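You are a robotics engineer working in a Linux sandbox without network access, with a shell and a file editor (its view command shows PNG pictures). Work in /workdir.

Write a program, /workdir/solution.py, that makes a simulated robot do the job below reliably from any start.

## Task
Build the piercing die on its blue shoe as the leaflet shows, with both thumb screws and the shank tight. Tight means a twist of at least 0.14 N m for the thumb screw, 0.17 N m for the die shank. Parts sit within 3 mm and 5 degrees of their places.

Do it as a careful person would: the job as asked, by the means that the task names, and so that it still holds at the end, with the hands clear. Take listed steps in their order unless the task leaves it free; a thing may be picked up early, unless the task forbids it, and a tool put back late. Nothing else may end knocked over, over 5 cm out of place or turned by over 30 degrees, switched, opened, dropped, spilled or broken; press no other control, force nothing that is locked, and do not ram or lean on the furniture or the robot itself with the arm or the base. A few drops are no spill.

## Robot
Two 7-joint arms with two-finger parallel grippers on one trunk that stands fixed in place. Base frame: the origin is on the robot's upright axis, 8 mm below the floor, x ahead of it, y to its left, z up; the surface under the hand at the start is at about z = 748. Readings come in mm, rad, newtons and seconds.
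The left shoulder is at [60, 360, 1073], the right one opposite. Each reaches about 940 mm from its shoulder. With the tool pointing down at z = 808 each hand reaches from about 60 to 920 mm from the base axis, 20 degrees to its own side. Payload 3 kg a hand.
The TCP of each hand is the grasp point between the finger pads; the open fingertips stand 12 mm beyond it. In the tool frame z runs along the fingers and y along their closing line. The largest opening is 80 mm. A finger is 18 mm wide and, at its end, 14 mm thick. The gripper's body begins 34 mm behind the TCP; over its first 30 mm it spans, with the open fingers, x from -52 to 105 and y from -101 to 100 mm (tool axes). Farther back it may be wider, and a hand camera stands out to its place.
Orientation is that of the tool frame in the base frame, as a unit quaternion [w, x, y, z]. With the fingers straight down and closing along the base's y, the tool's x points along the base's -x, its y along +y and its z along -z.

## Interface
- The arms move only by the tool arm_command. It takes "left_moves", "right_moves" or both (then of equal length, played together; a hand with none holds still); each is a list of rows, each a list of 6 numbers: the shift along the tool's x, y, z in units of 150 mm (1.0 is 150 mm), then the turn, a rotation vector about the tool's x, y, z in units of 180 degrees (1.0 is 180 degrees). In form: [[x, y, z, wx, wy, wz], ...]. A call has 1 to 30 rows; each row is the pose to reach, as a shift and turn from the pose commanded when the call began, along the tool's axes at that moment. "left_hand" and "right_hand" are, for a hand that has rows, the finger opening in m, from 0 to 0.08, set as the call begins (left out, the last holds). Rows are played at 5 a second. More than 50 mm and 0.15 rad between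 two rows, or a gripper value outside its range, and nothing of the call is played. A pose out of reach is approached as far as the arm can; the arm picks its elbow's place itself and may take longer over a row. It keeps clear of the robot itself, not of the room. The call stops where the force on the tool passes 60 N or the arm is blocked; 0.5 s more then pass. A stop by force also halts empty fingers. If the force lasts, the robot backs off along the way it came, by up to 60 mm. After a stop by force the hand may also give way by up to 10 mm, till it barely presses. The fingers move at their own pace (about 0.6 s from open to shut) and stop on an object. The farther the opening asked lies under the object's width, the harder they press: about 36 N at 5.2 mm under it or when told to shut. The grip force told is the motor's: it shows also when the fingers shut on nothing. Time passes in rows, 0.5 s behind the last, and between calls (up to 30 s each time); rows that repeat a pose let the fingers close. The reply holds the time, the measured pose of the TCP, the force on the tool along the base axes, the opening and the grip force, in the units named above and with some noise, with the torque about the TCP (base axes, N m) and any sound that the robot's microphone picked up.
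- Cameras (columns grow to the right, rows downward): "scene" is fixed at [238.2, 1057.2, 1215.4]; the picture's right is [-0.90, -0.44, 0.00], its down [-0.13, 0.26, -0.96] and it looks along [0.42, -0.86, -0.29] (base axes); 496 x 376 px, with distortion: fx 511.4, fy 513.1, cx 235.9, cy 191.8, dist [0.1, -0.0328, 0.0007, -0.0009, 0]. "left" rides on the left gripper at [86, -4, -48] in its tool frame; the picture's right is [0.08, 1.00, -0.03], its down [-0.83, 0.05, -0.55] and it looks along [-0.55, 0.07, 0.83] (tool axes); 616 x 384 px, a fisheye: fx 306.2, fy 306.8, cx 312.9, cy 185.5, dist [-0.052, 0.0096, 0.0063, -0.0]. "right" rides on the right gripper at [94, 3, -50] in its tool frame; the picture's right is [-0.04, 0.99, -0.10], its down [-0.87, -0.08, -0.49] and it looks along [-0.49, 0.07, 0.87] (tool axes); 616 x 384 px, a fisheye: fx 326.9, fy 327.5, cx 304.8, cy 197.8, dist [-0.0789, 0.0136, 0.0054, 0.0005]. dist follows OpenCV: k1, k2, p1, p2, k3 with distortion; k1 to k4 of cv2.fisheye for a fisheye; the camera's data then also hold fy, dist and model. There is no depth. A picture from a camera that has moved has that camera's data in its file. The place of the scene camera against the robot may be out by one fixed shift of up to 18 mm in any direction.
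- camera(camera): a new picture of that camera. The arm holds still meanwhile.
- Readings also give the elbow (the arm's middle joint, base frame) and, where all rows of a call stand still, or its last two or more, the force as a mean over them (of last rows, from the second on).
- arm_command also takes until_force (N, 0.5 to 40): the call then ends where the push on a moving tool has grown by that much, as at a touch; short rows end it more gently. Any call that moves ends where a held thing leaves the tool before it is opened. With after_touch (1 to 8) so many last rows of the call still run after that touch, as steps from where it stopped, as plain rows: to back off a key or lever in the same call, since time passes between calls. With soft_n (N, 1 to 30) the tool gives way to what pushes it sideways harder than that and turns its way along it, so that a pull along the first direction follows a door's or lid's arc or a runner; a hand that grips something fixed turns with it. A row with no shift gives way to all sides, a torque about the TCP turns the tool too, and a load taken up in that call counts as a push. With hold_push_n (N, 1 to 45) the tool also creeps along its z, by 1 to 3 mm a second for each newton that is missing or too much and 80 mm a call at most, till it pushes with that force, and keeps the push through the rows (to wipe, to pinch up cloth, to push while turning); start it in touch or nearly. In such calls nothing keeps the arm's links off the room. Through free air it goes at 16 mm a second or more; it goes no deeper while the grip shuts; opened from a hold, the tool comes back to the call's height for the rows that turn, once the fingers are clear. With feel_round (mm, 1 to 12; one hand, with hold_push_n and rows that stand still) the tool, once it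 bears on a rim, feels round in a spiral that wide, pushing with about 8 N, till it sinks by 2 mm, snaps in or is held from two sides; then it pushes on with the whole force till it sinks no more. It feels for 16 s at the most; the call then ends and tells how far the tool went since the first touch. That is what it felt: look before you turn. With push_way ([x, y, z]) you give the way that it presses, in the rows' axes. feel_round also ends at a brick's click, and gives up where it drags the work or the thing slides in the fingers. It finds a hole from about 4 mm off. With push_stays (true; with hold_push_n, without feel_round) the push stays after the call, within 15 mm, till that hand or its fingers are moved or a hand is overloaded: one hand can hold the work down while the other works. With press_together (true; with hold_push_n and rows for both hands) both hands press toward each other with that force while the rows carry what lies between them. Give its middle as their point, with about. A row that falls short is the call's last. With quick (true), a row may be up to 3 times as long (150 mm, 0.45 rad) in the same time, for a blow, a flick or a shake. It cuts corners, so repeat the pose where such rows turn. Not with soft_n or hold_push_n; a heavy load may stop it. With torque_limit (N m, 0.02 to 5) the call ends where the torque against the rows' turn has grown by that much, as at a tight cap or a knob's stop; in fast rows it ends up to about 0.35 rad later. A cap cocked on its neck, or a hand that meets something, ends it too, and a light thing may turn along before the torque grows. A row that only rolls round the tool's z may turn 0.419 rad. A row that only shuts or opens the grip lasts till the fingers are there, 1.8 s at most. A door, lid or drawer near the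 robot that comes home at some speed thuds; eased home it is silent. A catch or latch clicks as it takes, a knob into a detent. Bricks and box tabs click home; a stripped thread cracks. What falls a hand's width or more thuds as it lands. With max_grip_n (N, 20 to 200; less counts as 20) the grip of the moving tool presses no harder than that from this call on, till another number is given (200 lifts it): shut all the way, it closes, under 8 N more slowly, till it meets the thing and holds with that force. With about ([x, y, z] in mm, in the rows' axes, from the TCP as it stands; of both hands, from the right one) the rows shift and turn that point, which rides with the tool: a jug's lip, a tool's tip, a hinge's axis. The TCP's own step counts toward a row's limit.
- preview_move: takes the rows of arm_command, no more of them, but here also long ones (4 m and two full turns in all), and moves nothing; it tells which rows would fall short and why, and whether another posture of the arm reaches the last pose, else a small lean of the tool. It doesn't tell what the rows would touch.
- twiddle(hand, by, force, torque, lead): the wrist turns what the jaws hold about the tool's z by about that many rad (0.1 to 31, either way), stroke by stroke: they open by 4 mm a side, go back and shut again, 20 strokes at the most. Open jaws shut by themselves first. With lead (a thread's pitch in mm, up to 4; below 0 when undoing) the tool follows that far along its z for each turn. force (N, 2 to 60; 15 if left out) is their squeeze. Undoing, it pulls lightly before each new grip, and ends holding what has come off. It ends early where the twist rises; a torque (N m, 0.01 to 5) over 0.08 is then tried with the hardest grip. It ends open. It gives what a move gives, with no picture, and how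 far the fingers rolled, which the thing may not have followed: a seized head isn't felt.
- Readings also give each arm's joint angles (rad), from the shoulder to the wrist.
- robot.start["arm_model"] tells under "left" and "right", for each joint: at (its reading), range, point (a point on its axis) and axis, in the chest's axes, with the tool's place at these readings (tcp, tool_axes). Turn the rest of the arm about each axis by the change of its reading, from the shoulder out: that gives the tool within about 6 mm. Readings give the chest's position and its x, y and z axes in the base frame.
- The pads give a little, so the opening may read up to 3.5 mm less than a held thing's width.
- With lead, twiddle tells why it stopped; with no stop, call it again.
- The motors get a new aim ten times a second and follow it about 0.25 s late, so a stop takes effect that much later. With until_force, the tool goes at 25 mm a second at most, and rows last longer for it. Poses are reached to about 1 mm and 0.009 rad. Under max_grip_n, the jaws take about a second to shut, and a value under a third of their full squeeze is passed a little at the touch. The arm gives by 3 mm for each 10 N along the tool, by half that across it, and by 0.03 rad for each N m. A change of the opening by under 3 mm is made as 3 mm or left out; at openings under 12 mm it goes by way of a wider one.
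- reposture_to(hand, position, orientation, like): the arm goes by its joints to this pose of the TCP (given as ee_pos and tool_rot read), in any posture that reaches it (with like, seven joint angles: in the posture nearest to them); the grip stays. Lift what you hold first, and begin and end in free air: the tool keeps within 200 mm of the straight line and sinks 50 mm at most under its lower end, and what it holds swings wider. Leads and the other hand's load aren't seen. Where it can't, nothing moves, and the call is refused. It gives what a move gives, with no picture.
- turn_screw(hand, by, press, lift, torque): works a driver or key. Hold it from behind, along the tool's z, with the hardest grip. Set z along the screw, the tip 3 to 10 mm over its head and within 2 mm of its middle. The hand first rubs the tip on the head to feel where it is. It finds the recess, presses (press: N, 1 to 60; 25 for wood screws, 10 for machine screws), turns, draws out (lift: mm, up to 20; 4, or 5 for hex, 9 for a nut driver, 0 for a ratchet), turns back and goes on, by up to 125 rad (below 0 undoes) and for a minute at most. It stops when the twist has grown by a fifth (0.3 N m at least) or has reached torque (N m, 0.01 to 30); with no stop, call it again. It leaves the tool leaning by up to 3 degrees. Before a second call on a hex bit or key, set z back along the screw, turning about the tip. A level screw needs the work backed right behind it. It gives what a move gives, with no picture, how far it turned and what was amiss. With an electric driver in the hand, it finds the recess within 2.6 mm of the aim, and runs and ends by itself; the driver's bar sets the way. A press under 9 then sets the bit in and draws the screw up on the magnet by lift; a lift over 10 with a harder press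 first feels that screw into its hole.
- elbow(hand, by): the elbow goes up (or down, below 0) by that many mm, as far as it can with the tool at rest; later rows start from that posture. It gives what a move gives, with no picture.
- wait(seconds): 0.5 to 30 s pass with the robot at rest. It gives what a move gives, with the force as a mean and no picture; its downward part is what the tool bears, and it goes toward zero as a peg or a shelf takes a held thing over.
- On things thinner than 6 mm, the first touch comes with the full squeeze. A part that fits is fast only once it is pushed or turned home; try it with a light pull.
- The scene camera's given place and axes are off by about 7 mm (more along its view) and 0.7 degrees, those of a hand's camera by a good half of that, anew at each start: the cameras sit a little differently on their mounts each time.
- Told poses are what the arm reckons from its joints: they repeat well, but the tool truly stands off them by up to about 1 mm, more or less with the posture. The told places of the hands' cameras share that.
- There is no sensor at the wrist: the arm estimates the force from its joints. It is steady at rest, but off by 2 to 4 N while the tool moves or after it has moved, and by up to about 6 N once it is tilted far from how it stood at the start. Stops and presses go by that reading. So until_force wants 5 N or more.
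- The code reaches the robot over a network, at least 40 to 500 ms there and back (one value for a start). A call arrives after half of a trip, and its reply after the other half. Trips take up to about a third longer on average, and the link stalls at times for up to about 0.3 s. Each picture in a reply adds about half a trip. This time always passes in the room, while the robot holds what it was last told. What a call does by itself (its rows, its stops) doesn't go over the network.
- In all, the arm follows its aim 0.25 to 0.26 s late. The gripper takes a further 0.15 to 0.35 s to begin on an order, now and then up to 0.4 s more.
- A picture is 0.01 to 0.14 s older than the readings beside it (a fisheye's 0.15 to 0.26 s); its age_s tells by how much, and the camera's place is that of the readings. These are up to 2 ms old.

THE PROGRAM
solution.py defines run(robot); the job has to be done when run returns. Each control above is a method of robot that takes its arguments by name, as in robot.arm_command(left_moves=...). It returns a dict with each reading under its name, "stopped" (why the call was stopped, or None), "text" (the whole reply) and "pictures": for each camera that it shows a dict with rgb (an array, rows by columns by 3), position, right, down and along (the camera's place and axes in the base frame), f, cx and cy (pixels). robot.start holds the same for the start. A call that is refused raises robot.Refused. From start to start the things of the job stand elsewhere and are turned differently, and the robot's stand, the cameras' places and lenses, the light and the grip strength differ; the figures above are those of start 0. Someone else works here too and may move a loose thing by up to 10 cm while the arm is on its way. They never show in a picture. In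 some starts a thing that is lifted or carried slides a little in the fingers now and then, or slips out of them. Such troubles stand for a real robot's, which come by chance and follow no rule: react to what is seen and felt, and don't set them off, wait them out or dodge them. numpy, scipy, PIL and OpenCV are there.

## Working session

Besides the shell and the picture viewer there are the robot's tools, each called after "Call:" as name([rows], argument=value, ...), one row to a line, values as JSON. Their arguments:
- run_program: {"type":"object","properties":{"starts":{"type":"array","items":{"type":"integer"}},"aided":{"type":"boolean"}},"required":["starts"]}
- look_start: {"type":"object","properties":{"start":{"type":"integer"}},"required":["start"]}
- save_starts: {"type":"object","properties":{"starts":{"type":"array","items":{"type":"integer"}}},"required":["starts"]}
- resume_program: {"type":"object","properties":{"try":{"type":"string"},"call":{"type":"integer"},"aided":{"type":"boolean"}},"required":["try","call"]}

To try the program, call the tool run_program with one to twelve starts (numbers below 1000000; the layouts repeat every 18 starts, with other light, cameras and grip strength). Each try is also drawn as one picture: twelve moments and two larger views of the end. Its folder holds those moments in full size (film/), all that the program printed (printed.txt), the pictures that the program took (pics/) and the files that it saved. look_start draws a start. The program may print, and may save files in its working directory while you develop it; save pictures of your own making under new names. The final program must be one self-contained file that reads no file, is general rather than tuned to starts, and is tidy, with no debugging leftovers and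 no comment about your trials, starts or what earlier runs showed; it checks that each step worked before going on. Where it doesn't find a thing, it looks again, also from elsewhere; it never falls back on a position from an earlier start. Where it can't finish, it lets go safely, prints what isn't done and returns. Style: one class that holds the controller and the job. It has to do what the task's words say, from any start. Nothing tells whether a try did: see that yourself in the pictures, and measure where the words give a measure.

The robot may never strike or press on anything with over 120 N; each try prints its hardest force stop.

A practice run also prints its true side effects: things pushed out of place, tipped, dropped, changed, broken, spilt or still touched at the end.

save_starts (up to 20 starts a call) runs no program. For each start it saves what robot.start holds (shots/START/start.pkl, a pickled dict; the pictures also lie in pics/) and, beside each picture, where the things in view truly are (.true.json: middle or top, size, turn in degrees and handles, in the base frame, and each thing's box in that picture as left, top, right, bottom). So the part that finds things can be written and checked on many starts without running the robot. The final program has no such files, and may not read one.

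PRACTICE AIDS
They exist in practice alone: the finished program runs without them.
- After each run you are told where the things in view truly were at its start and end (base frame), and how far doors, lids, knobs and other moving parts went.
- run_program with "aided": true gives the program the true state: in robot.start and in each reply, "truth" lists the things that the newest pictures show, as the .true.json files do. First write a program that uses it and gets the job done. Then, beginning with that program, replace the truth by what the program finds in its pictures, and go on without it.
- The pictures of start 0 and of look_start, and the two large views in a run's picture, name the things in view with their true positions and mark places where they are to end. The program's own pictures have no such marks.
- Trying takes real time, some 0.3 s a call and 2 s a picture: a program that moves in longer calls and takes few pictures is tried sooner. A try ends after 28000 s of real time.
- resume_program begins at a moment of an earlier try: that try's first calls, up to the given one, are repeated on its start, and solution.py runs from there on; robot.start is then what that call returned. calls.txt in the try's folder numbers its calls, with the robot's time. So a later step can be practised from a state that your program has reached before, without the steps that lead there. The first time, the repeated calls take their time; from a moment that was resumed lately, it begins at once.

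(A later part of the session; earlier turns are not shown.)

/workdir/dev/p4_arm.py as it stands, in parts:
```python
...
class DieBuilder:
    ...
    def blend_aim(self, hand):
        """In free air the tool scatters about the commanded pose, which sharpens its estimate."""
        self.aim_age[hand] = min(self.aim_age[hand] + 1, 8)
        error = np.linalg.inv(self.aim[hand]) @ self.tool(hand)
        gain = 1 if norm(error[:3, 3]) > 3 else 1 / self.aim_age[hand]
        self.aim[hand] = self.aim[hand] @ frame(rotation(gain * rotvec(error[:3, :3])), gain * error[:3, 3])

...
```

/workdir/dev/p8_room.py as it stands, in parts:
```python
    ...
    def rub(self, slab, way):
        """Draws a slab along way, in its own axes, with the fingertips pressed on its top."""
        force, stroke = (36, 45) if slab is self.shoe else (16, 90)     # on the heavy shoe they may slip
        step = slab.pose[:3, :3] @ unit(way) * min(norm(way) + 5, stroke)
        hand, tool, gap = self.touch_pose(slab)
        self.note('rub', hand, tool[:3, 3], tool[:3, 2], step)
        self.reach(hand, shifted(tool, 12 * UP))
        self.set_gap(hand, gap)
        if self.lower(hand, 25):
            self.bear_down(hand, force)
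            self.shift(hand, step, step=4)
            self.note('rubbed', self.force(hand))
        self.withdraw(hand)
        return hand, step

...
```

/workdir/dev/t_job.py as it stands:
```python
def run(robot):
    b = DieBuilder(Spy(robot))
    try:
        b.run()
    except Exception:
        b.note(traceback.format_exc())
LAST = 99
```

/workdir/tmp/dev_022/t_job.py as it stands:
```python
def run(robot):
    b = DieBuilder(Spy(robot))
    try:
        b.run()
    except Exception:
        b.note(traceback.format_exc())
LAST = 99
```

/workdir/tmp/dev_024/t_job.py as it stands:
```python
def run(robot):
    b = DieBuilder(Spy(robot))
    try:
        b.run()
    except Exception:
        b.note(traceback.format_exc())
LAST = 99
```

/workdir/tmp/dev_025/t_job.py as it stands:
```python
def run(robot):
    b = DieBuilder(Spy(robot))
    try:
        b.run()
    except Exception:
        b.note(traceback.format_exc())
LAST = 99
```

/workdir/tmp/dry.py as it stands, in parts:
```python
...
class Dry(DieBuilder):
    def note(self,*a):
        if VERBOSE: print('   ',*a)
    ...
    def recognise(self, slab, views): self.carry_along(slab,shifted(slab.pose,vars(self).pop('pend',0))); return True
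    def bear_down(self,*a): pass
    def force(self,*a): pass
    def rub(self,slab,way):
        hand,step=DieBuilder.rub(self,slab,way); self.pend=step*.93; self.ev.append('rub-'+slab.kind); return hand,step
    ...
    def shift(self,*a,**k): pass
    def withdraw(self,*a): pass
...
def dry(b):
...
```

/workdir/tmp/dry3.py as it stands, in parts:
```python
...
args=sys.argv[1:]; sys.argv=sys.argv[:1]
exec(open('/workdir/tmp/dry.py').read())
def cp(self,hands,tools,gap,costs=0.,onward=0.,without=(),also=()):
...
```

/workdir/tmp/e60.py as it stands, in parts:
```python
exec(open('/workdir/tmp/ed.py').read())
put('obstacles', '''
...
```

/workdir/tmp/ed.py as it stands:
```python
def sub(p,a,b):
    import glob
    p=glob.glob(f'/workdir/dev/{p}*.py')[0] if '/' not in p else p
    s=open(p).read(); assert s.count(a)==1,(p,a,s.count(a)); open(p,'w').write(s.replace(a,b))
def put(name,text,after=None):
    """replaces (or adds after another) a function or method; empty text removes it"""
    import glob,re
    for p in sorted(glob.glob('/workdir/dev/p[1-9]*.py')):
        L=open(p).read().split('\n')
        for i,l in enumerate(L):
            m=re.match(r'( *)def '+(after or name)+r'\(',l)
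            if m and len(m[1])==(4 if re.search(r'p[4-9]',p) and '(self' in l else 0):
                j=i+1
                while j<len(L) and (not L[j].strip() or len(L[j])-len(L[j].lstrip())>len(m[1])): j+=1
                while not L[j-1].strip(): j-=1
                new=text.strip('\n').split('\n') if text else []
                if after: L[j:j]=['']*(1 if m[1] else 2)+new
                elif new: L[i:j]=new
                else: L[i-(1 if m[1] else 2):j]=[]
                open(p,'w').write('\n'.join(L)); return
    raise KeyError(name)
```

```bash
cd /workdir && cat > tmp/e61.py <<'EOF'
exec(open('/workdir/tmp/ed.py').read())
sub('p8', "force, stroke = (36, 45) if", "force, stroke = (46, 45) if")
sub('p8', """            self.shift(hand, step, step=4)
            self.note('rubbed', self.force(hand))
        self.withdraw(hand)
""", """            self.shift(hand, step, step=3)
            self.note('rubbed', self.force(hand))
        self.withdraw(hand)
        self.blend_aim(hand)
""")
sub('/workdir/tmp/dry.py', "    def bear_down(self,*a): pass\n", "    def bear_down(self,*a): pass\n    def blend_aim(self,*a): pass\n")
EOF
python tmp/e61.py && ./build.sh t_job.py && cat dev/p5*.py dev/p6*.py
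```

```text
2182 solution.py
    # ------------------------------------------------------------------------ looking

    def free_part(self, view, height=None, without=()):
        """The mask of a view less what the hand holds and what stands higher than height."""
        mask = view.free.copy()
        part = self.held[view.hand]
        if part is not None and not any(part is other for other in without):
            for solid in solids(part.kind, self.scale):
                blank_out(mask, project(view, placed(view.tool @ part.grip, solid)), 8)
        for x, y, yaw, half_x, half_y, rounding, top in self.obstacles(without) if height else ():
            if top > height + 2 and half_x < LEAFLET_HALF_WIDTH:
                ring = (rim(half_x, half_y, 30)[:, None] + circle(rounding, 8)).reshape(-1, 3)
                corners = np.vstack([placed(frame(spin(yaw), (x, y, z)), ring) for z in (height, top)])
                ahead = unit(corners - view.camera[:3, 3]) @ view.camera[:3, 2] > 0.3
                if ahead.any():
                    blank_out(mask, project(view, corners[ahead]), 2)
        return mask

    def bare(self, views, height, ground, without=()):
        """Views in which only what lies unknown on a ground stands out."""
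        def one(view):
            free, colours = self.free_part(view, height, without), dict(view.colours)
            if height < self.shoe.pose[2, 3] + 2:
                blank_out(free, project(view, placed(self.shoe.pose, LABEL * self.scale)), 4)
            colours['ground'] = np.max([colours[name] for name in ('bench', *ground)], axis=0)
            colours['yellow'] = colours['yellow'] * (1 - colours['wood'] * ('wood' in ground))
            colours['steel'] = colours['steel'] * (0.3 if 'grey' in ground else 1)
            return Record(**{**vars(view), 'free': free, 'colours': colours})

        return [one(view) for view in views]

    def viewpoint(self, hand, points, heights=(125, 160, 200), unlike=(), like=None, beside=None, room=14, above=0.):
        """A pose from which the hand's camera sees points well, and otherwise than the views unlike."""
        view = self.latest[hand]
        mount = np.linalg.inv(view.tool) @ view.camera
        blind = free_of_hand(view, self.gap(hand))
        sample_view = Record(**{**vars(view), 'free': blind})
        free = cv2.erode(self.free_part(sample_view), np.ones((15, 15)), borderValue=0)
        middle = points.mean(0)
        offsets = np.vstack([circle(r, n, z) for r, n in ((0, 1), (45, 6), (90, 10), (140, 12), (210, 12))
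                             for z in heights])
        like = self.aim[hand] if like is None else like
        rots = np.array([attitude(yaw, lean) for lean in np.radians([-30, -15, 0, 15])
                         for yaw in heading(-like[:3, 0]) + np.radians(np.arange(0, 360, 20))])
        tools = frame(rots[:, None], middle + offsets - (rots @ mount[:3, 3])[:, None]).reshape(-1, 4, 4)
        tools = tools[np.isfinite(self.strain(hand, tools))]
        cameras = tools @ mount
        rays = (points - cameras[:, None, :3, 3]) @ cameras[:, :3, :3]
        hidden = 1 - sample(free, to_pixels(view, rays)).mean(1)
        sight, bearing = cameras[:, :3, 3] - middle, unit(rays.mean(1))
        costs = (0.5 * self.strain(hand, tools) + 8 * hidden + norm(sight) / 150 + 3 * (1 - unit(sight)[:, 2])
                 + 0.5 * (1 - bearing[:, 2]) + 0.5 * norm(tools[:, :3, 2] - like[:3, 2])
                 + (0.15 if unlike else 0.5) * np.abs(self.twist(hand, tools) - self.twist(hand, like)))
        if unlike:
            costs -= 1.5 * np.min([0.7 * norm(tools[:, :3, 0] - old.tool[:3, 0])
                                   + norm(tools[:, :3, 2] - old.tool[:3, 2])
                                   + norm(unit(sight) - unit(old.camera[:3, 3] - middle))
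                                   + norm(bearing - unit(placed(np.linalg.inv(old.camera), middle)))
                                   for old in unlike], axis=0)
        if beside is not None:
            costs += 4 * np.maximum(0.65 - norm(unit(sight) - unit(beside.camera[:3, 3] - middle)), 0)
        obstacles = self.obstacles()
        body = np.vstack([hand_points(self.gap(hand)), self.load_points(hand)])

        def surcharge(i):
            if (self.clearance(hand, tools[i], body, obstacles) < room
                    or placed(tools[i], body)[:, 2].min() < max(above, self.safe_height())):
                return np.inf
            lines = points[:, None] + (cameras[i, :3, 3] - points)[:, None] * np.linspace(0.08, 0.8, 16)[:, None]
            blocked = (plan_distance(lines, obstacles) < 1) & (lines[..., 2, None] < obstacles[:, 6])
            return 2 * blocked.any((1, 2)).mean()

        best, _ = self.cheapest(costs, surcharge)
        if best is None:
            raise Failure(f'the {hand} camera cannot be brought over {middle.round()}')
        return tools[best]

    def look(self, hand, points, **wishes):
        for _ in range(3):
            if self.travel(hand, self.viewpoint(hand, points, **wishes)):
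                break
        return self.picture(hand)

    # ------------------------------------------------------------------------ survey

    def overview(self, aside=0.):
        """Eight pictures of the bench from high above."""
        views = []
        for hand in HANDS:
            self.set_gap(hand, 80)
            for x, y in ((560, 390), (670, 370), (670, 80), (560, 100)):
                place = (x, (y + aside) * SIDE[hand], self.level + 280)
                self.travel(hand, frame(attitude(0, -0.1), place))
                views.append(self.picture(hand))
        return views

    def find_fixtures(self, views, levels):
        """Finds the bench, the leaflet, the shoe and the block, trying some levels of the bench."""
        def search(plan, kind, half_turn):
            yaws = np.radians(np.arange(-half_turn, half_turn, 3) - 90)
            return (matches(plan, stencil(kind, 0, self.scale), yaws, 1) or [(0, 0, 0, 0)])[0]

        plans = [plan_view(views, *WORK_AREA, level, 2.5) for level in levels]
        plan = max(plans, key=lambda plan: search(plan, 'shoe', 90)[0])
        self.level = plan.grid[0, 0, 2]
        green = (plan.layer('bench', (0,)) > 0.7) & (plan.grid[..., 0] < 880)    # farther back, gaps do not show
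        green = cv2.morphologyEx(np.uint8(green), cv2.MORPH_OPEN, np.ones((7, 7)))
        patches = cv2.connectedComponents(green)[1]
        front = plan.grid[patches == np.bincount(patches.ravel(), green.ravel()).argmax()][:, :2]
        self.bench = cv2.convexHull(np.float32([*front, *(front + (240, 0))]))[:, 0]
        for thing, half_turn in ((self.leaflet, 45), (self.shoe, 90), (self.block, 180)):
            score, x, y, yaw = search(plan, thing.kind, half_turn)
            self.note('fixture', thing.kind, score, x, y, np.degrees(yaw).round(), self.level)
            if not score:
                raise Failure(f'the {thing.kind} is not found')
            thing.pose = frame(spin(yaw), (x, y, self.level))
            if thing is not self.leaflet:
                thing.pose = resting_pose(thing.kind, 0, self.scale, x, y, self.level, yaw)

    def inland(self, points):
        """How far points lie inside the edge of the bench."""
        inward = unit(np.roll(self.bench, -1, 0) - self.bench)[:, ::-1] * (-1, 1)
        return reduce(np.minimum, ((points[..., :2] - corner) @ way for corner, way in zip(self.bench, inward)))

    def best_views(self, views, pose, count=3):
        def merit(view):
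            ray = view.camera[:3, 3] - pose[:3, 3]
            free = sample(view.free, project(view, pose[:3, 3] + circle(25, 8))[None]).mean()
            return free ** 2 * ray[2] / norm(ray) ** 2

        return sorted(views, key=merit)[-count:]

    def fit_resting(self, views, kind, pose, floor=0., windows=(4, 2, 1), level=True):
        """Fits a thing that rests level, or else askew. Long lying parts have vague edges: from near, colour counts too."""
        spread = (3, 3, 0.7, 0, 0, 0.06, 0) if level else (3, 3, 3, 0.1, 0.1, 0.06, 0)
        axes = frame(pos=placed(pose, -SHAPES[kind].length / 2 * UP))
        result = fit(views, kind, pose, self.scale, axes, spread, windows, floor)
        near = min(norm(view.camera[:3, 3] - axes[:3, 3]) for view in views) < 300
        if near and SHAPES[kind].plain and SHAPES[kind].length > 30 and abs(pose[2, 2]) < 0.7:
            shown = [np.prod(coverage(view, kind, result.pose, self.scale)) for view in views]
            result.support, result.supports = max(result.support, min(shown)), np.maximum(result.supports, shown)
        return result

    def fit_upright(self, views, kind, pose, floor, reach):
        """Fits a part that stands in a hole or on its pins, up to reach higher than a pose."""
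        poses = [shifted(pose, height * UP) for height in range(0, reach, 3)]
        return max((fit(views, kind, pose, self.scale, pose, (0.7, 0.7, 1.5, 0, 0, 0.01, 0), (2, 1, 0.6), floor - 1)
                    for pose in poses), key=lambda result: result.support)

    def slot_pose(self, slot, kind):
        return self.block.pose @ frame(pos=np.r_[slot, SHAPES[kind].length - SLOT_DEPTH] * self.scale)

    def find_rack_parts(self, views):
        """The posts, dowels and punches in the block; the punches are the darker pins."""
        def brightness(slot):
            pose = self.slot_pose(slot, 'punch')
            points = placed(pose, np.vstack([circle(3, 6, z) for z in (-1, -4, -10)]))
            return np.mean([sample(view.colours['light'], project(view, points)[None])
                            for view in self.best_views(views, pose, 2)])

        self.block.pose = self.fit_resting(self.best_views(views, self.block.pose), 'block', self.block.pose).pose
        pins = sorted(PIN_SLOTS, key=brightness)
        self.note('pins', np.array([brightness(slot) for slot in pins]))
        for kind, slots in (('post', SLOTS['post']), ('punch', pins[:2]), ('dowel', pins[2:])):
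            for part, slot in zip(self.loose_parts(kind), slots):
                part.pose, part.floor, part.ground = self.slot_pose(slot, kind), self.block.pose[2, 3], ['wood']

    def loose_parts(self, *kinds):
        return [part for part in self.parts if part.seat is None and (not kinds or part.kind in kinds)]

    def lost_parts(self):
        return [part for part in self.parts if part.pose is None]

    def resting_fit(self, views, kind, tilt, x, y, floor, yaw):
        """The best fit of a part that rests near a place: flat, tipped on its thin end or propped on other things."""
        lying = tilt == np.pi / 2
        poses = [resting_pose(kind, t, self.scale, x, y, floor, yaw) for t in {tilt, tipped_tilt(kind) if lying else tilt}]
        result = max((self.fit_resting(views, kind, pose) for pose in poses), key=lambda result: result.support)
        result.floor, obstacles = floor, self.obstacles()
        if any(part.last is not None for part in self.lost_parts()) and (lying or not SHAPES[kind].round):
            pose = propped(kind, result.pose, self.scale, self.level, obstacles[obstacles[:, 6] < floor + 45])
            askew = self.fit_resting(views, kind, pose, windows=(6, 4, 2, 1), level=False)
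            if askew.support > result.support + 0.15:
                askew.floor = floor + placed(askew.pose - result.pose, -SHAPES[kind].length / 2 * UP)[2]
                return askew
        return result

    def on_surface(self, views, surface, kind, count):
        """Poses in which a part may rest on the free places of a surface, each with its merit."""
        views, plan, found = self.bare(views, surface.floor, surface.ground), surface.plan, []
        allowed = self.inland(plan.grid) > 3
        for prism in self.obstacles():
            allowed &= prism[6] < surface.floor + 2 or plan_distance(plan.grid, [prism])[..., 0] > 3
        if surface.thing:
            outside = plan_distance(plan.grid, prisms(surface.thing.kind, surface.thing.pose, self.scale)).min(-1)
            allowed &= outside < (2 if SHAPES[kind].round else SHAPES[kind].size[0] / 2)
        for tilt in resting_tilts(kind):
            yaws = range(0, 180, 3) if not SHAPES[kind].round else range(0, 360, 6) if tilt == np.pi / 2 else [0]
            for score, x, y, yaw in matches(plan, stencil(kind, tilt, self.scale), np.radians(yaws), count, allowed):
                best = self.best_views(views, resting_pose(kind, tilt, self.scale, x, y, surface.floor, yaw), 2)
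                result = self.resting_fit(best, kind, tilt, x, y, surface.floor, yaw)
                alone = max(coverage(view, kind, result.pose, self.scale)[1] for view in best)
                shown = ramp(max(edges.share for edges in result.edges), 0.3, 0.7)
                merit = score ** 0.3 * alone * shown * ramp(result.support, 0.25, 1) * (1 - tilt / 10)
                found.append(Record(merit=merit, kind=kind, pose=result.pose, floor=result.floor, ground=surface.ground,
                                    seat=None))
                self.note('cand', kind, round(tilt), score, result.support, x, y, result.floor - self.level, alone, shown, merit)
        return found

    def in_holes(self, views, kind):
        """The same for a part that has dropped into a slot of the block or onto one of its seats."""
        places = [(self.slot_pose(slot, kind), self.block, None) for slot in SLOTS.get(kind, ())]
        places += [(self.seat_pose(seat), self.base_of(seat), seat) for seat in self.open_seats() if seat.kind == kind]
        found = []
        for pose, base, seat in places:
            floor, ground = base.pose[2, 3], [SHAPES[base.kind].colour]
            best = self.bare(self.best_views(views, pose, 2), pose[2, 3], ground)
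            results = [(self.fit_upright(best, kind, pose, floor, 22), seat)]
            for way in circle(0.8, 8) if kind == 'button' else ():      # it can lie cocked in the mouth of its hole
                cocked = tilted(kind, shifted(pose, SHAPES[kind].length / 2 * UP), self.scale, way)
                results.append((self.fit_resting(best, kind, cocked, floor, (3, 1.5, 0.7), level=False), None))
            for result, seat in results:
                own = max(coverage(view, kind, result.pose, self.scale, floor)[0] for view in best)
                merit = ramp(min(result.supports), 0.45, 0.95) * (SHAPES[kind].colour == 'steel' or ramp(own, 0.3, 0.6))
                found.append(Record(merit=merit, kind=kind, pose=result.pose, floor=floor, ground=ground, seat=seat))
                self.note('cand', kind, 'hole', result.support, result.pose[:3, 3], result.pose[2, 2], own, merit)
        return found

    def find_parts(self, views, surfaces, parts, spare=1, sure=0.25):
        """Searches surfaces for those parts whose place is not known; gives the doubtful candidates."""
        doubtful = []
        for surface in surfaces:
            cell = 2. if surface.area is WORK_AREA else 1.5
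            surface.plan = plan_view(self.bare(views, surface.floor, surface.ground), *surface.area, surface.floor, cell)
        for kinds in SEARCH_ORDER:
            missing, found = [part for part in parts if part.kind in kinds and part.pose is None], []
            for kind in {part.kind for part in missing}:
                for surface in surfaces:
                    found += self.on_surface(views, surface, kind, len(missing) + spare)
                if len(surfaces) > 1 and any(part.last is not None for part in missing):
                    found += self.in_holes(views, kind)
            for candidate in sorted(found, key=lambda candidate: -candidate.merit):
                waiting = [part for part in missing if part.kind == candidate.kind and part.pose is None]
                if candidate.merit < sure:
                    doubtful.append(candidate)
                elif waiting and self.is_vacant(candidate):
                    self.adopt(waiting[0], candidate)
        return sorted(doubtful, key=lambda candidate: -candidate.merit)

    def adopt(self, part, candidate):
        vars(part).update(pose=candidate.pose, floor=candidate.floor, ground=candidate.ground, missed=False)
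        self.note('found', candidate.kind, candidate.merit, candidate.pose[:3, 3], candidate.pose[2, 2].round(1), round(candidate.floor - self.level), 'IN SEAT' * bool(candidate.seat))
        if candidate.seat:
            self.occupy(candidate.seat, part)
            candidate.seat.proud = candidate.pose[2, 3] - part.pose[2, 3]

    def is_vacant(self, candidate):
        if candidate.seat:
            return candidate.seat.part is None
        middle = placed(candidate.pose, np.outer((0.2, 0.5), -UP) * SHAPES[candidate.kind].length)
        heights = middle[:, 2:] if abs(candidate.pose[2, 2]) < 0.99 else candidate.floor + 2
        obstacles = self.obstacles()
        return not np.any((plan_distance(middle, obstacles) < 3) & (obstacles[:, 6] > heights))

    def nearer_hand(self, point):
        return min(HANDS, key=lambda hand: norm(self.shoulder[hand] - point))

    def surfaces(self, point, reach):
        """The level places round a point on which the lost parts may rest."""
        found = [Record(area=around(point, reach), floor=self.level, ground=[], thing=None)]
        for thing in self.bearers([part for part in self.lost_parts() if part.last is not None]):
            if norm(thing.pose[:2, 3] - point[:2]) < (100 if SHAPES[thing.kind].round else reach + 60):
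                ground = ['blue', 'wood' if SHAPES[thing.kind].round else SHAPES[thing.kind].colour]
                found.append(Record(area=around(thing.pose[:3, 3], 160), floor=thing.pose[2, 3], ground=ground, thing=thing))
        return found

    def search_at(self, point, heights=(140, 170, 200, 240, 280)):
        """Looks for the lost parts round a point: on the bench, on top of things and in their holes."""
        with suppress(Failure):
            views = self.stereo(self.nearer_hand(point), circle(35, 8) + (*point[:2], self.level + 15), heights=heights)
            self.find_parts(views, self.surfaces(point, 170), self.parts, sure=0.3)

    def hiding_places(self):
        """The block, the shoe and points close behind them."""
        return [thing.pose[:3, 3] + reach * way for way in (0, *spin(np.array([0, 1, -1]))[..., 0])
                for thing, reach in ((self.block, 135), (self.shoe, 100))]

    def notice_moves(self, view):
        """Marks the loose slabs in whose place a picture shows the bare bench."""
        for part in self.loose_parts():
            if part.pose is not None and not SHAPES[part.kind].round and part is not self.held[view.hand]:
                pixels = project(view, placed(part.pose, stencil(part.kind, 0, self.scale)[0][2]))[None]
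                part.missed |= (sample(view.free, pixels) * sample(view.colours['bench'], pixels)).mean() > 0.5

    def search_bench(self, views, sure):
        """Finds the lost parts in pictures of the whole bench, with a close look where in doubt."""
        whole = Record(area=WORK_AREA, floor=self.level, ground=[], thing=None)
        visited = [np.zeros(3)]
        for candidate in self.find_parts(views, [whole], self.parts, 3, sure):
            wanted = any(part.kind == candidate.kind for part in self.lost_parts()) and self.is_vacant(candidate)
            if wanted and len(visited) < 9 and norm(np.array(visited) - candidate.pose[:3, 3]).min() > 50:
                visited.append(placed(candidate.pose, -SHAPES[candidate.kind].length / 2 * UP))
                self.note('visit', candidate.kind, candidate.merit, visited[-1])
                self.search_at(visited[-1])

    def likely_poses(self, slab, views):
        """Where pictures show a slab on the bench, near where it was and turned much the same."""
        plan = plan_view(views, *around(slab.pose[:3, 3], 230), self.level)
        yaws = heading(slab.pose[:3, 0]) + np.radians(np.arange(-44, 45, 2))
        return [resting_pose(slab.kind, 0, self.scale, x, y, self.level, yaw)
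                for _, x, y, yaw in matches(plan, stencil(slab.kind, 0, self.scale)[:2], yaws, 2)] + [slab.pose]

    def calibrate(self, hand):
        """Looks at the shoe from several sides to learn the camera's mount, the scale and the level."""
        views, sightings, guess = [], [], (self.shoe.pose, self.scale)
        points = SHAPES['shoe'].holes * (1.15, 1.15, 0)
        while len(views) < 10 and len(sightings) < 6:
            view = self.look(hand, placed(self.shoe.pose, points), heights=(170, 200, 235), unlike=views, room=25)
            views.append(view)
            result = max((fit([view], 'shoe', pose, self.scale, pose, (8, 8, 0, 0.01, 0.01, 0.05, 0.05),
                              (9, 5, 3, 2, 1, 0.5)) for pose in self.likely_poses(self.shoe, [view])),
                         key=lambda result: result.support)
            self.note('sighting', result.support)
            view.colours = view.shades = None       # only its pose and edges are needed from here on
            if result.support > 0.7:
                sightings += result.edges
                self.correction[hand], self.shoe.pose, self.scale = adjust_camera(sightings, *guess)
                self.level = self.shoe.pose[2, 3] - SHAPES['shoe'].length * self.scale
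        if len(sightings) < 4:
            raise Failure('the shoe is not seen clearly')
        self.note('calibrated', hand, self.correction[hand][:3], np.degrees(self.correction[hand][3:]), self.shoe.pose[:3, 3], np.degrees(heading(self.shoe.pose[:3, 1])), self.scale, self.level)
        return sightings

    def feel_level(self, hand, sightings):
        """Touches the shoe, which tells its height better than pictures do, and calibrates to that."""
        _, tool, gap = self.touch_pose(self.shoe, [hand])
        self.reach(hand, shifted(tool, 12 * UP))
        self.set_gap(hand, gap)
        touched = self.lower(hand, 30)
        self.press(hand, 8, [self.aim[hand]] * 4)
        error = self.fingertip_height(self.tool(hand), gap) - self.shoe.pose[2, 3]
        self.withdraw(hand)
        self.note('felt level', hand, error, tool[:3, 2], self.level + error)
        if touched and abs(error) < 7:
            felt = shifted(self.shoe.pose, error * UP)
            self.correction[hand], self.shoe.pose, self.scale = adjust_camera(sightings, felt, self.scale, 0.05)
            self.level = self.shoe.pose[2, 3] - SHAPES['shoe'].length * self.scale
        self.note('calibrated', hand, self.correction[hand][:3], np.degrees(self.correction[hand][3:]), self.shoe.pose[:3, 3], self.scale, self.level, [round(t['foot_top_z'][0], 1) for t in self.robot.truth or [] if 'plate' in t['name']])

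    def survey(self):
        """Finds the fixtures, calibrates the cameras on the shoe and finds the parts."""
        def label_brightness(pose):
            points = placed(pose, LABEL * self.scale)
            return sum(sample(view.colours['light'], project(view, points)[None]).mean()
                       for view in self.best_views(views, pose))

        def review():
            for view in views:
                view.camera = calibrated(view, self.correction[view.hand])
            measured = self.shoe.pose
            self.find_fixtures(views, [self.level])
            self.shoe.pose = measured
            self.find_rack_parts(views)

        views = self.overview()
        self.find_fixtures(views, self.level + np.array([-12, -2, 8]))
        sightings = {hand: self.calibrate(hand) for hand in HANDS[::-1]}
        review()
        for hand in HANDS:
            with suppress(Failure):
                self.feel_level(hand, sightings.pop(hand))
        review()
        self.shoe.pose = max((self.shoe.pose @ turn for turn in symmetries('shoe')), key=label_brightness)
        self.search_bench(views, 0.33)
```

Call:
run_program(starts=[248,249,250,254,256,257,264,265,270], aided=true)

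```text
start 248: the program ran to its end; ended at 1911 s after 969 calls; force stops 0; side effects: none; picture: runs/026_start248/film.png
truly, at the start (base frame, mm): dowel pin middle [690.0, 193.0, 767.0], turned -11.0 degrees; guide post middle [726.0, 276.0, 803.0], turned 30.0 degrees; dowel pin middle [684.0, 236.0, 767.0], turned -167.0 degrees; guide post middle [732.0, 225.0, 803.0], turned 171.0 degrees; die plate middle [593.0, -121.0, 752.0], turned -127.0 degrees; die button middle [595.0, -195.0, 752.0], turned -173.0 degrees; die button middle [538.0, 40.0, 752.0], turned -1.0 degrees; stripper plate middle [596.0, -333.0, 750.0], turned -53.0 degrees; lift spring middle [841.0, 23.0, 774.0], turned 132.0 degrees; lift spring middle [777.0, -378.0, 774.0], turned -178.0 degrees; punch plate middle [706.0, -269.0, 751.0], turned -78.0 degrees; headed punch middle [679.0, 280.0, 769.0], turned 101.0 degrees; headed punch middle [695.0, 150.0, 769.0], turned 35.0 degrees; top plate middle [855.0, -255.0, 750.0], turned 28.0 degrees; stop pin middle [851.0, 235.0, 762.0], turned -25.0 degrees; thumb screw middle [566.0, 152.0, 755.0], turned -106.0 degrees
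truly, at the end (base frame, mm): dowel pin middle [749.0, 5.0, 775.0], turned -26.0 degrees; guide post middle [768.0, 32.0, 803.0], turned 0.0 degrees; dowel pin middle [770.0, -52.0, 775.0], turned 167.0 degrees; guide post middle [751.0, -79.0, 803.0], turned 139.0 degrees; die plate middle [759.0, -23.0, 774.0], turned -99.0 degrees; stripper plate middle [759.0, -23.0, 787.0], turned -99.0 degrees; lift spring middle [751.0, -78.0, 797.0], turned 113.0 degrees; lift spring middle [768.0, 31.0, 797.0], turned -151.0 degrees; punch plate middle [760.0, -23.0, 833.0], turned -98.0 degrees; headed punch middle [759.0, -32.0, 818.0], turned 70.0 degrees; headed punch middle [761.0, -14.0, 818.0], turned 32.0 degrees; top plate middle [760.0, -23.0, 845.0], turned 82.0 degrees; stop pin middle [795.0, -29.0, 773.0], turned 16.0 degrees; thumb screw middle [778.0, 1.0, 784.0], turned 114.0 degrees; thumb screw middle [741.0, -48.0, 784.0], turned -108.0 degrees; die shank middle [760.0, -23.0, 861.0], turned 93.0 degrees

start 249: the program ran to its end; ended at 2166 s after 1038 calls; force stops 1, the hardest at 60 N; side effects: none; picture: runs/026_start249/film.png
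truly, at the start (base frame, mm): dowel pin middle [645.0, 248.0, 766.0], turned -122.0 degrees; guide post middle [658.0, 378.0, 802.0], turned 44.0 degrees; dowel pin middle [622.0, 333.0, 766.0], turned -111.0 degrees; guide post middle [672.0, 329.0, 802.0], turned -35.0 degrees; die plate middle [704.0, -93.0, 751.0], turned -86.0 degrees; die button middle [551.0, 180.0, 751.0], turned -100.0 degrees; die button middle [542.0, 124.0, 751.0], turned -60.0 degrees; stripper plate middle [721.0, -286.0, 748.0], turned 155.0 degrees; lift spring middle [670.0, 194.0, 773.0], turned 85.0 degrees; lift spring middle [884.0, 189.0, 773.0], turned -25.0 degrees; punch plate middle [885.0, -71.0, 750.0], turned 35.0 degrees; headed punch middle [633.0, 291.0, 768.0], turned 116.0 degrees; headed punch middle [611.0, 375.0, 768.0], turned -109.0 degrees; top plate middle [810.0, -241.0, 749.0], turned -57.0 degrees; stop pin middle [810.0, 235.0, 761.0], turned -118.0 degrees; thumb screw middle [798.0, 457.0, 753.0], turned 111.0 degrees
truly, at the end (base frame, mm): guide post middle [749.0, 171.0, 802.0], turned 15.0 degrees; dowel pin middle [821.0, 127.0, 775.0], turned -130.0 degrees; guide post middle [833.0, 97.0, 802.0], turned -58.0 degrees; die plate middle [791.0, 133.0, 773.0], turned -42.0 degrees; stripper plate middle [791.0, 133.0, 785.0], turned -42.0 degrees; lift spring middle [750.0, 171.0, 795.0], turned 76.0 degrees; lift spring middle [832.0, 97.0, 795.0], turned -70.0 degrees; punch plate middle [791.0, 134.0, 832.0], turned 139.0 degrees; headed punch middle [797.0, 129.0, 817.0], turned 106.0 degrees; headed punch middle [784.0, 140.0, 817.0], turned -135.0 degrees; top plate middle [791.0, 135.0, 844.0], turned -41.0 degrees; stop pin middle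 [815.0, 161.0, 772.0], turned -170.0 degrees; thumb screw middle [802.0, 105.0, 783.0], turned -15.0 degrees; thumb screw middle [781.0, 163.0, 783.0], turned -134.0 degrees; die shank middle [791.0, 134.0, 860.0], turned 132.0 degrees; drilled pin board middle [655.0, 320.0, 754.0], turned -75.0 degrees

start 250: the program ran to its end; ended at 2200 s after 1170 calls; force stops 0; side effects: none; picture: runs/026_start250/film.png
truly, at the start (base frame, mm): dowel pin middle [642.0, 395.0, 769.0], turned 173.0 degrees; guide post middle [690.0, 394.0, 805.0], turned 26.0 degrees; dowel pin middle [658.0, 308.0, 769.0], turned -130.0 degrees; guide post middle [700.0, 343.0, 805.0], turned 152.0 degrees; die plate middle [669.0, -138.0, 753.0], turned 159.0 degrees; die button middle [647.0, -184.0, 753.0], turned -91.0 degrees; die button middle [646.0, -31.0, 753.0], turned -78.0 degrees; stripper plate middle [618.0, 106.0, 751.0], turned -78.0 degrees; lift spring middle [895.0, 214.0, 776.0], turned 18.0 degrees; lift spring middle [757.0, -285.0, 776.0], turned -123.0 degrees; punch plate middle [801.0, -172.0, 752.0], turned -74.0 degrees; headed punch middle [650.0, 351.0, 771.0], turned -129.0 degrees; headed punch middle [667.0, 264.0, 771.0], turned -97.0 degrees; top plate middle [860.0, -119.0, 751.0], turned -82.0 degrees; stop pin middle [734.0, 223.0, 763.0], turned -14.0 degrees; thumb screw middle [705.0, 115.0, 756.0], turned -92.0 degrees
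truly, at the end (base frame, mm): guide post middle [796.0, 51.0, 805.0], turned 0.0 degrees; dowel pin middle [763.0, 131.0, 776.0], turned -135.0 degrees; guide post middle [773.0, 162.0, 805.0], turned 136.0 degrees; die plate middle [783.0, 106.0, 776.0], turned 101.0 degrees; stripper plate middle [784.0, 107.0, 788.0], turned -79.0 degrees; lift spring middle [795.0, 52.0, 798.0], turned -9.0 degrees; lift spring middle [774.0, 162.0, 798.0], turned -91.0 degrees; punch plate middle [785.0, 106.0, 835.0], turned -78.0 degrees; headed punch middle [783.0, 115.0, 820.0], turned -143.0 degrees; headed punch middle [787.0, 98.0, 820.0], turned -113.0 degrees; top plate middle [786.0, 106.0, 847.0], turned -78.0 degrees; thumb screw middle [793.0, 137.0, 786.0], turned -128.0 degrees; thumb screw middle [774.0, 77.0, 786.0], turned 172.0 degrees; die shank middle [785.0, 106.0, 864.0], turned -119.0 degrees; drilled pin board middle [682.0, 335.0, 757.0], turned -79.0 degrees

start 254: the program ran to its end; ended at 2015 s after 1008 calls; force stops 1, the hardest at 60 N; side effects: none; picture: runs/026_start254/film.png
truly, at the start (base frame, mm): dowel pin middle [638.0, 388.0, 765.0], turned -166.0 degrees; guide post middle [685.0, 384.0, 802.0], turned 88.0 degrees; dowel pin middle [643.0, 344.0, 765.0], turned -133.0 degrees; guide post middle [692.0, 333.0, 802.0], turned 129.0 degrees; die plate middle [635.0, 105.0, 750.0], turned -150.0 degrees; die button middle [566.0, 37.0, 750.0], turned -37.0 degrees; die button middle [844.0, 113.0, 750.0], turned -160.0 degrees; stripper plate middle [631.0, -175.0, 748.0], turned 27.0 degrees; lift spring middle [775.0, -230.0, 772.0], turned 148.0 degrees; lift spring middle [730.0, -303.0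, 772.0], turned -172.0 degrees; punch plate middle [847.0, -113.0, 749.0], turned 109.0 degrees; headed punch middle [648.0, 300.0, 768.0], turned -102.0 degrees; headed punch middle [654.0, 256.0, 768.0], turned 123.0 degrees; top plate middle [735.0, -119.0, 748.0], turned 117.0 degrees; stop pin middle [847.0, 255.0, 760.0], turned -57.0 degrees; thumb screw middle [609.0, 173.0, 753.0], turned -167.0 degrees
truly, at the end (base frame, mm): guide post middle [750.0, 135.0, 802.0], turned 66.0 degrees; dowel pin middle [740.0, 103.0, 773.0], turned -136.0 degrees; guide post middle [770.0, 23.0, 802.0], turned 101.0 degrees; die plate middle [760.0, 79.0, 772.0], turned -80.0 degrees; stripper plate middle [760.0, 79.0, 785.0], turned 100.0 degrees; lift spring middle [769.0, 23.0, 795.0], turned 167.0 degrees; lift spring middle [751.0, 134.0, 795.0], turned -143.0 degrees; punch plate middle [760.0, 79.0, 832.0], turned 100.0 degrees; headed punch middle [761.0, 70.0, 817.0], turned -115.0 degrees; headed punch middle [758.0, 88.0, 817.0], turned 113.0 degrees; top plate middle [760.0, 79.0, 844.0], turned 101.0 degrees; thumb screw middle [750.0, 49.0, 783.0], turned -38.0 degrees; thumb screw middle [770.0, 108.0, 783.0], turned -128.0 degrees; die shank middle [760.0, 79.0, 860.0], turned -63.0 degrees

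start 256: the program ran to its end; ended at 2258 s after 1040 calls; force stops 0; side effects: none; picture: runs/026_start256/film.png
truly, at the start (base frame, mm): dowel pin middle [780.0, 324.0, 770.0], turned -110.0 degrees; guide post middle [811.0, 376.0, 807.0], turned -100.0 degrees; dowel pin middle [798.0, 283.0, 770.0], turned 33.0 degrees; guide post middle [831.0, 327.0, 807.0], turned 104.0 degrees; die plate middle [874.0, -353.0, 754.0], turned 55.0 degrees; die button middle [656.0, -120.0, 754.0], turned 134.0 degrees; die button middle [679.0, 274.0, 754.0], turned 0.0 degrees; stripper plate middle [669.0, -425.0, 752.0], turned -112.0 degrees; lift spring middle [757.0, 123.0, 777.0], turned -87.0 degrees; lift spring middle [717.0, -316.0, 777.0], turned -6.0 degrees; punch plate middle [727.0, -159.0, 753.0], turned 98.0 degrees; headed punch middle [763.0, 366.0, 772.0], turned 1.0 degrees; headed punch middle [815.0, 241.0, 772.0], turned -160.0 degrees; top plate middle [862.0, -180.0, 752.0], turned -95.0 degrees; stop pin middle [819.0, -136.0, 765.0], turned 148.0 degrees; thumb screw middle [708.0, 23.0, 757.0], turned 10.0 degrees
truly, at the end (base frame, mm): guide post middle [902.0, -25.0, 807.0], turned -139.0 degrees; guide post middle [841.0, 73.0, 807.0], turned 86.0 degrees; die plate middle [872.0, 24.0, 777.0], turned 122.0 degrees; stripper plate middle [872.0, 24.0, 790.0], turned -58.0 degrees; lift spring middle [901.0, -25.0, 800.0], turned -106.0 degrees; lift spring middle [842.0, 73.0, 800.0], turned 27.0 degrees; punch plate middle [871.0, 23.0, 838.0], turned 122.0 degrees; headed punch middle [866.0, 31.0, 822.0], turned -28.0 degrees; headed punch middle [876.0, 16.0, 822.0], turned 177.0 degrees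; top plate middle [871.0, 23.0, 850.0], turned -58.0 degrees; stop pin middle [903.0, 44.0, 776.0], turned 129.0 degrees; thumb screw middle [870.0, 56.0, 788.0], turned 57.0 degrees; thumb screw middle [873.0, -8.0, 788.0], turned -104.0 degrees; die shank middle [871.0, 23.0, 867.0], turned 79.0 degrees

start 257: the program ran to its end; ended at 2235 s after 1121 calls; force stops 1, the hardest at 60 N; side effects: none; picture: runs/026_start257/film.png
truly, at the start (base frame, mm): dowel pin middle [825.0, 298.0, 764.0], turned -17.0 degrees; guide post middle [870.0, 276.0, 802.0], turned 115.0 degrees; dowel pin middle [802.0, 209.0, 764.0], turned -8.0 degrees; guide post middle [856.0, 224.0, 802.0], turned 176.0 degrees; die plate middle [609.0, -359.0, 748.0], turned 42.0 degrees; die button middle [758.0, 101.0, 748.0], turned -82.0 degrees; die button middle [701.0, 69.0, 748.0], turned -56.0 degrees; stripper plate middle [621.0, -193.0, 745.0], turned -177.0 degrees; lift spring middle [621.0, 28.0, 772.0], turned -170.0 degrees; lift spring middle [692.0, -179.0, 772.0], turned 40.0 degrees; punch plate middle [813.0, -274.0, 747.0], turned 108.0 degrees; headed punch middle [813.0, 253.0, 766.0], turned 170.0 degrees; headed punch middle [790.0, 164.0, 766.0], turned -25.0 degrees; top plate middle [715.0, -41.0, 746.0], turned 91.0 degrees; stop pin middle [625.0, -121.0, 759.0], turned -134.0 degrees; thumb screw middle [675.0, 381.0, 751.0], turned 98.0 degrees
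truly, at the end (base frame, mm): guide post middle [821.0, -66.0, 802.0], turned 81.0 degrees; dowel pin middle [848.0, -43.0, 772.0], turned -34.0 degrees; guide post middle [865.0, 43.0, 802.0], turned 158.0 degrees; die plate middle [844.0, -11.0, 771.0], turned 68.0 degrees; stripper plate middle [844.0, -11.0, 785.0], turned -112.0 degrees; lift spring middle [864.0, 44.0, 795.0], turned -168.0 degrees; lift spring middle [821.0, -67.0, 795.0], turned 50.0 degrees; punch plate middle [843.0, -12.0, 833.0], turned 68.0 degrees; top plate middle [843.0, -12.0, 846.0], turned 68.0 degrees; stop pin middle [880.0, -25.0, 771.0], turned -56.0 degrees; thumb screw middle [869.0, 9.0, 782.0], turned -64.0 degrees; thumb screw middle [819.0, -32.0, 782.0], turned 32.0 degrees; die shank middle [843.0, -12.0, 863.0], turned -118.0 degrees

start 264: the program ran to its end; ended at 2475 s after 1068 calls; force stops 1, the hardest at 60 N; side effects: none; picture: runs/026_start264/film.png
truly, at the start (base frame, mm): dowel pin middle [765.0, 153.0, 757.0], turned -63.0 degrees; guide post middle [821.0, 178.0, 795.0], turned 150.0 degrees; dowel pin middle [746.0, 63.0, 757.0], turned -94.0 degrees; guide post middle [809.0, 125.0, 795.0], turned -139.0 degrees; die plate middle [566.0, -218.0, 741.0], turned -5.0 degrees; die button middle [639.0, -165.0, 741.0], turned -108.0 degrees; die button middle [837.0, -59.0, 741.0], turned -150.0 degrees; stripper plate middle [513.0, -537.0, 739.0], turned -158.0 degrees; lift spring middle [534.0, -134.0, 765.0], turned -97.0 degrees; lift spring middle [594.0, -129.0, 765.0], turned -33.0 degrees; punch plate middle [774.0, -364.0, 740.0], turned 19.0 degrees; headed punch middle [755.0, 108.0, 760.0],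 turned -161.0 degrees; headed punch middle [775.0, 198.0, 760.0], turned -177.0 degrees; top plate middle [627.0, -429.0, 739.0], turned 71.0 degrees; stop pin middle [582.0, 24.0, 752.0], turned -120.0 degrees; thumb screw middle [707.0, 297.0, 744.0], turned -82.0 degrees
truly, at the end (base frame, mm): guide post middle [785.0, -143.0, 795.0], turned 147.0 degrees; dowel pin middle [755.0, -158.0, 765.0], turned -119.0 degrees; guide post middle [714.0, -237.0, 795.0], turned -139.0 degrees; die plate middle [750.0, -190.0, 765.0], turned 53.0 degrees; stripper plate middle [750.0, -190.0, 778.0], turned -127.0 degrees; lift spring middle [715.0, -238.0, 788.0], turned -82.0 degrees; lift spring middle [785.0, -142.0, 788.0], turned -10.0 degrees; punch plate middle [749.0, -190.0, 826.0], turned 54.0 degrees; headed punch middle [755.0, -183.0, 811.0], turned -165.0 degrees; headed punch middle [744.0, -198.0, 811.0], turned 172.0 degrees; top plate middle [749.0, -190.0, 839.0], turned 54.0 degrees; stop pin middle [780.0, -213.0, 764.0], turned -57.0 degrees; thumb screw middle [720.0, -203.0, 775.0], turned 122.0 degrees; die shank middle [749.0, -190.0, 856.0], turned -132.0 degrees

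start 265: the program ran to its end; ended at 2471 s after 1159 calls; force stops 1, the hardest at 60 N; side effects: none; picture: runs/026_start265/film.png
truly, at the start (base frame, mm): dowel pin middle [831.0, 212.0, 770.0], turned -53.0 degrees; guide post middle [860.0, 174.0, 805.0], turned 46.0 degrees; dowel pin middle [802.0, 179.0, 770.0], turned 113.0 degrees; guide post middle [827.0, 136.0, 805.0], turned -76.0 degrees; die plate middle [597.0, -459.0, 754.0], turned -107.0 degrees; die button middle [656.0, 171.0, 754.0], turned 39.0 degrees; die button middle [881.0, -34.0, 754.0], turned 6.0 degrees; stripper plate middle [613.0, -237.0, 752.0], turned 1.0 degrees; lift spring middle [614.0, 16.0, 777.0], turned -3.0 degrees; lift spring middle [673.0, -22.0, 777.0], turned 115.0 degrees; punch plate middle [707.0, -432.0, 753.0], turned -65.0 degrees; headed punch middle [774.0, 146.0, 772.0], turned -95.0 degrees; headed punch middle [745.0, 113.0, 772.0], turned 146.0 degrees; top plate middle [733.0, -333.0, 752.0], turned -26.0 degrees; stop pin middle [683.0, -220.0, 764.0], turned 147.0 degrees; thumb screw middle [670.0, -106.0, 757.0], turned 94.0 degrees
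truly, at the end (base frame, mm): guide post middle [775.0, -221.0, 805.0], turned 23.0 degrees; guide post middle [795.0, -111.0, 805.0], turned -90.0 degrees; die plate middle [785.0, -166.0, 777.0], turned -99.0 degrees; stripper plate middle [785.0, -166.0, 789.0], turned 81.0 degrees; lift spring middle [775.0, -221.0, 799.0], turned -13.0 degrees; lift spring middle [794.0, -111.0, 799.0], turned 117.0 degrees; punch plate middle [785.0, -166.0, 835.0], turned -101.0 degrees; headed punch middle [787.0, -157.0, 820.0], turned -115.0 degrees; headed punch middle [784.0, -175.0, 820.0], turned 126.0 degrees; top plate middle [786.0, -166.0, 847.0], turned 79.0 degrees; thumb screw middle [766.0, -190.0, 787.0], turned -64.0 degrees; thumb screw middle [804.0, -142.0, 787.0], turned -22.0 degrees; die shank middle [785.0, -166.0, 863.0], turned 9.0 degrees

start 270: the program ran to its end; ended at 2431 s after 1101 calls; force stops 0; side effects: none; picture: runs/026_start270/film.png
truly, at the start (base frame, mm): dowel pin middle [738.0, 199.0, 772.0], turned -171.0 degrees; guide post middle [806.0, 316.0, 809.0], turned 147.0 degrees; dowel pin middle [746.0, 244.0, 772.0], turned -152.0 degrees; guide post middle [798.0, 264.0, 809.0], turned -67.0 degrees; die plate middle [765.0, -383.0, 756.0], turned 19.0 degrees; die button middle [591.0, 262.0, 756.0], turned 75.0 degrees; die button middle [659.0, -210.0, 756.0], turned 114.0 degrees; stripper plate middle [680.0, -314.0, 753.0], turned -49.0 degrees; lift spring middle [662.0, -137.0, 779.0], turned 36.0 degrees; lift spring middle [633.0, 19.0, 779.0], turned 92.0 degrees; punch plate middle [807.0, -238.0, 755.0], turned -106.0 degrees; headed punch middle [753.0, 289.0, 774.0], turned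 -10.0 degrees; headed punch middle [760.0, 333.0, 774.0], turned -140.0 degrees; top plate middle [920.0, -243.0, 754.0], turned -133.0 degrees; stop pin middle [698.0, 68.0, 766.0], turned -39.0 degrees; thumb screw middle [645.0, 90.0, 758.0], turned 150.0 degrees
truly, at the end (base frame, mm): dowel pin middle [802.0, 18.0, 779.0], turned 175.0 degrees; guide post middle [807.0, 51.0, 809.0], turned 121.0 degrees; guide post middle [841.0, -60.0, 809.0], turned -87.0 degrees; die plate middle [824.0, -4.0, 779.0], turned 107.0 degrees; stripper plate middle [824.0, -5.0, 792.0], turned -73.0 degrees; lift spring middle [841.0, -60.0, 802.0], turned 35.0 degrees; lift spring middle [808.0, 51.0, 802.0], turned 89.0 degrees; punch plate middle [824.0, -5.0, 840.0], turned -73.0 degrees; headed punch middle [821.0, 3.0, 824.0], turned -35.0 degrees; headed punch middle [826.0, -14.0, 824.0], turned -165.0 degrees; top plate middle [824.0, -5.0, 852.0], turned -73.0 degrees; stop pin middle [860.0, 7.0, 778.0], turned 48.0 degrees; thumb screw middle [831.0, 27.0, 789.0], turned -179.0 degrees; thumb screw middle [818.0, -36.0, 789.0], turned -164.0 degrees; die shank middle [824.0, -5.0, 869.0], turned 79.0 degrees
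```

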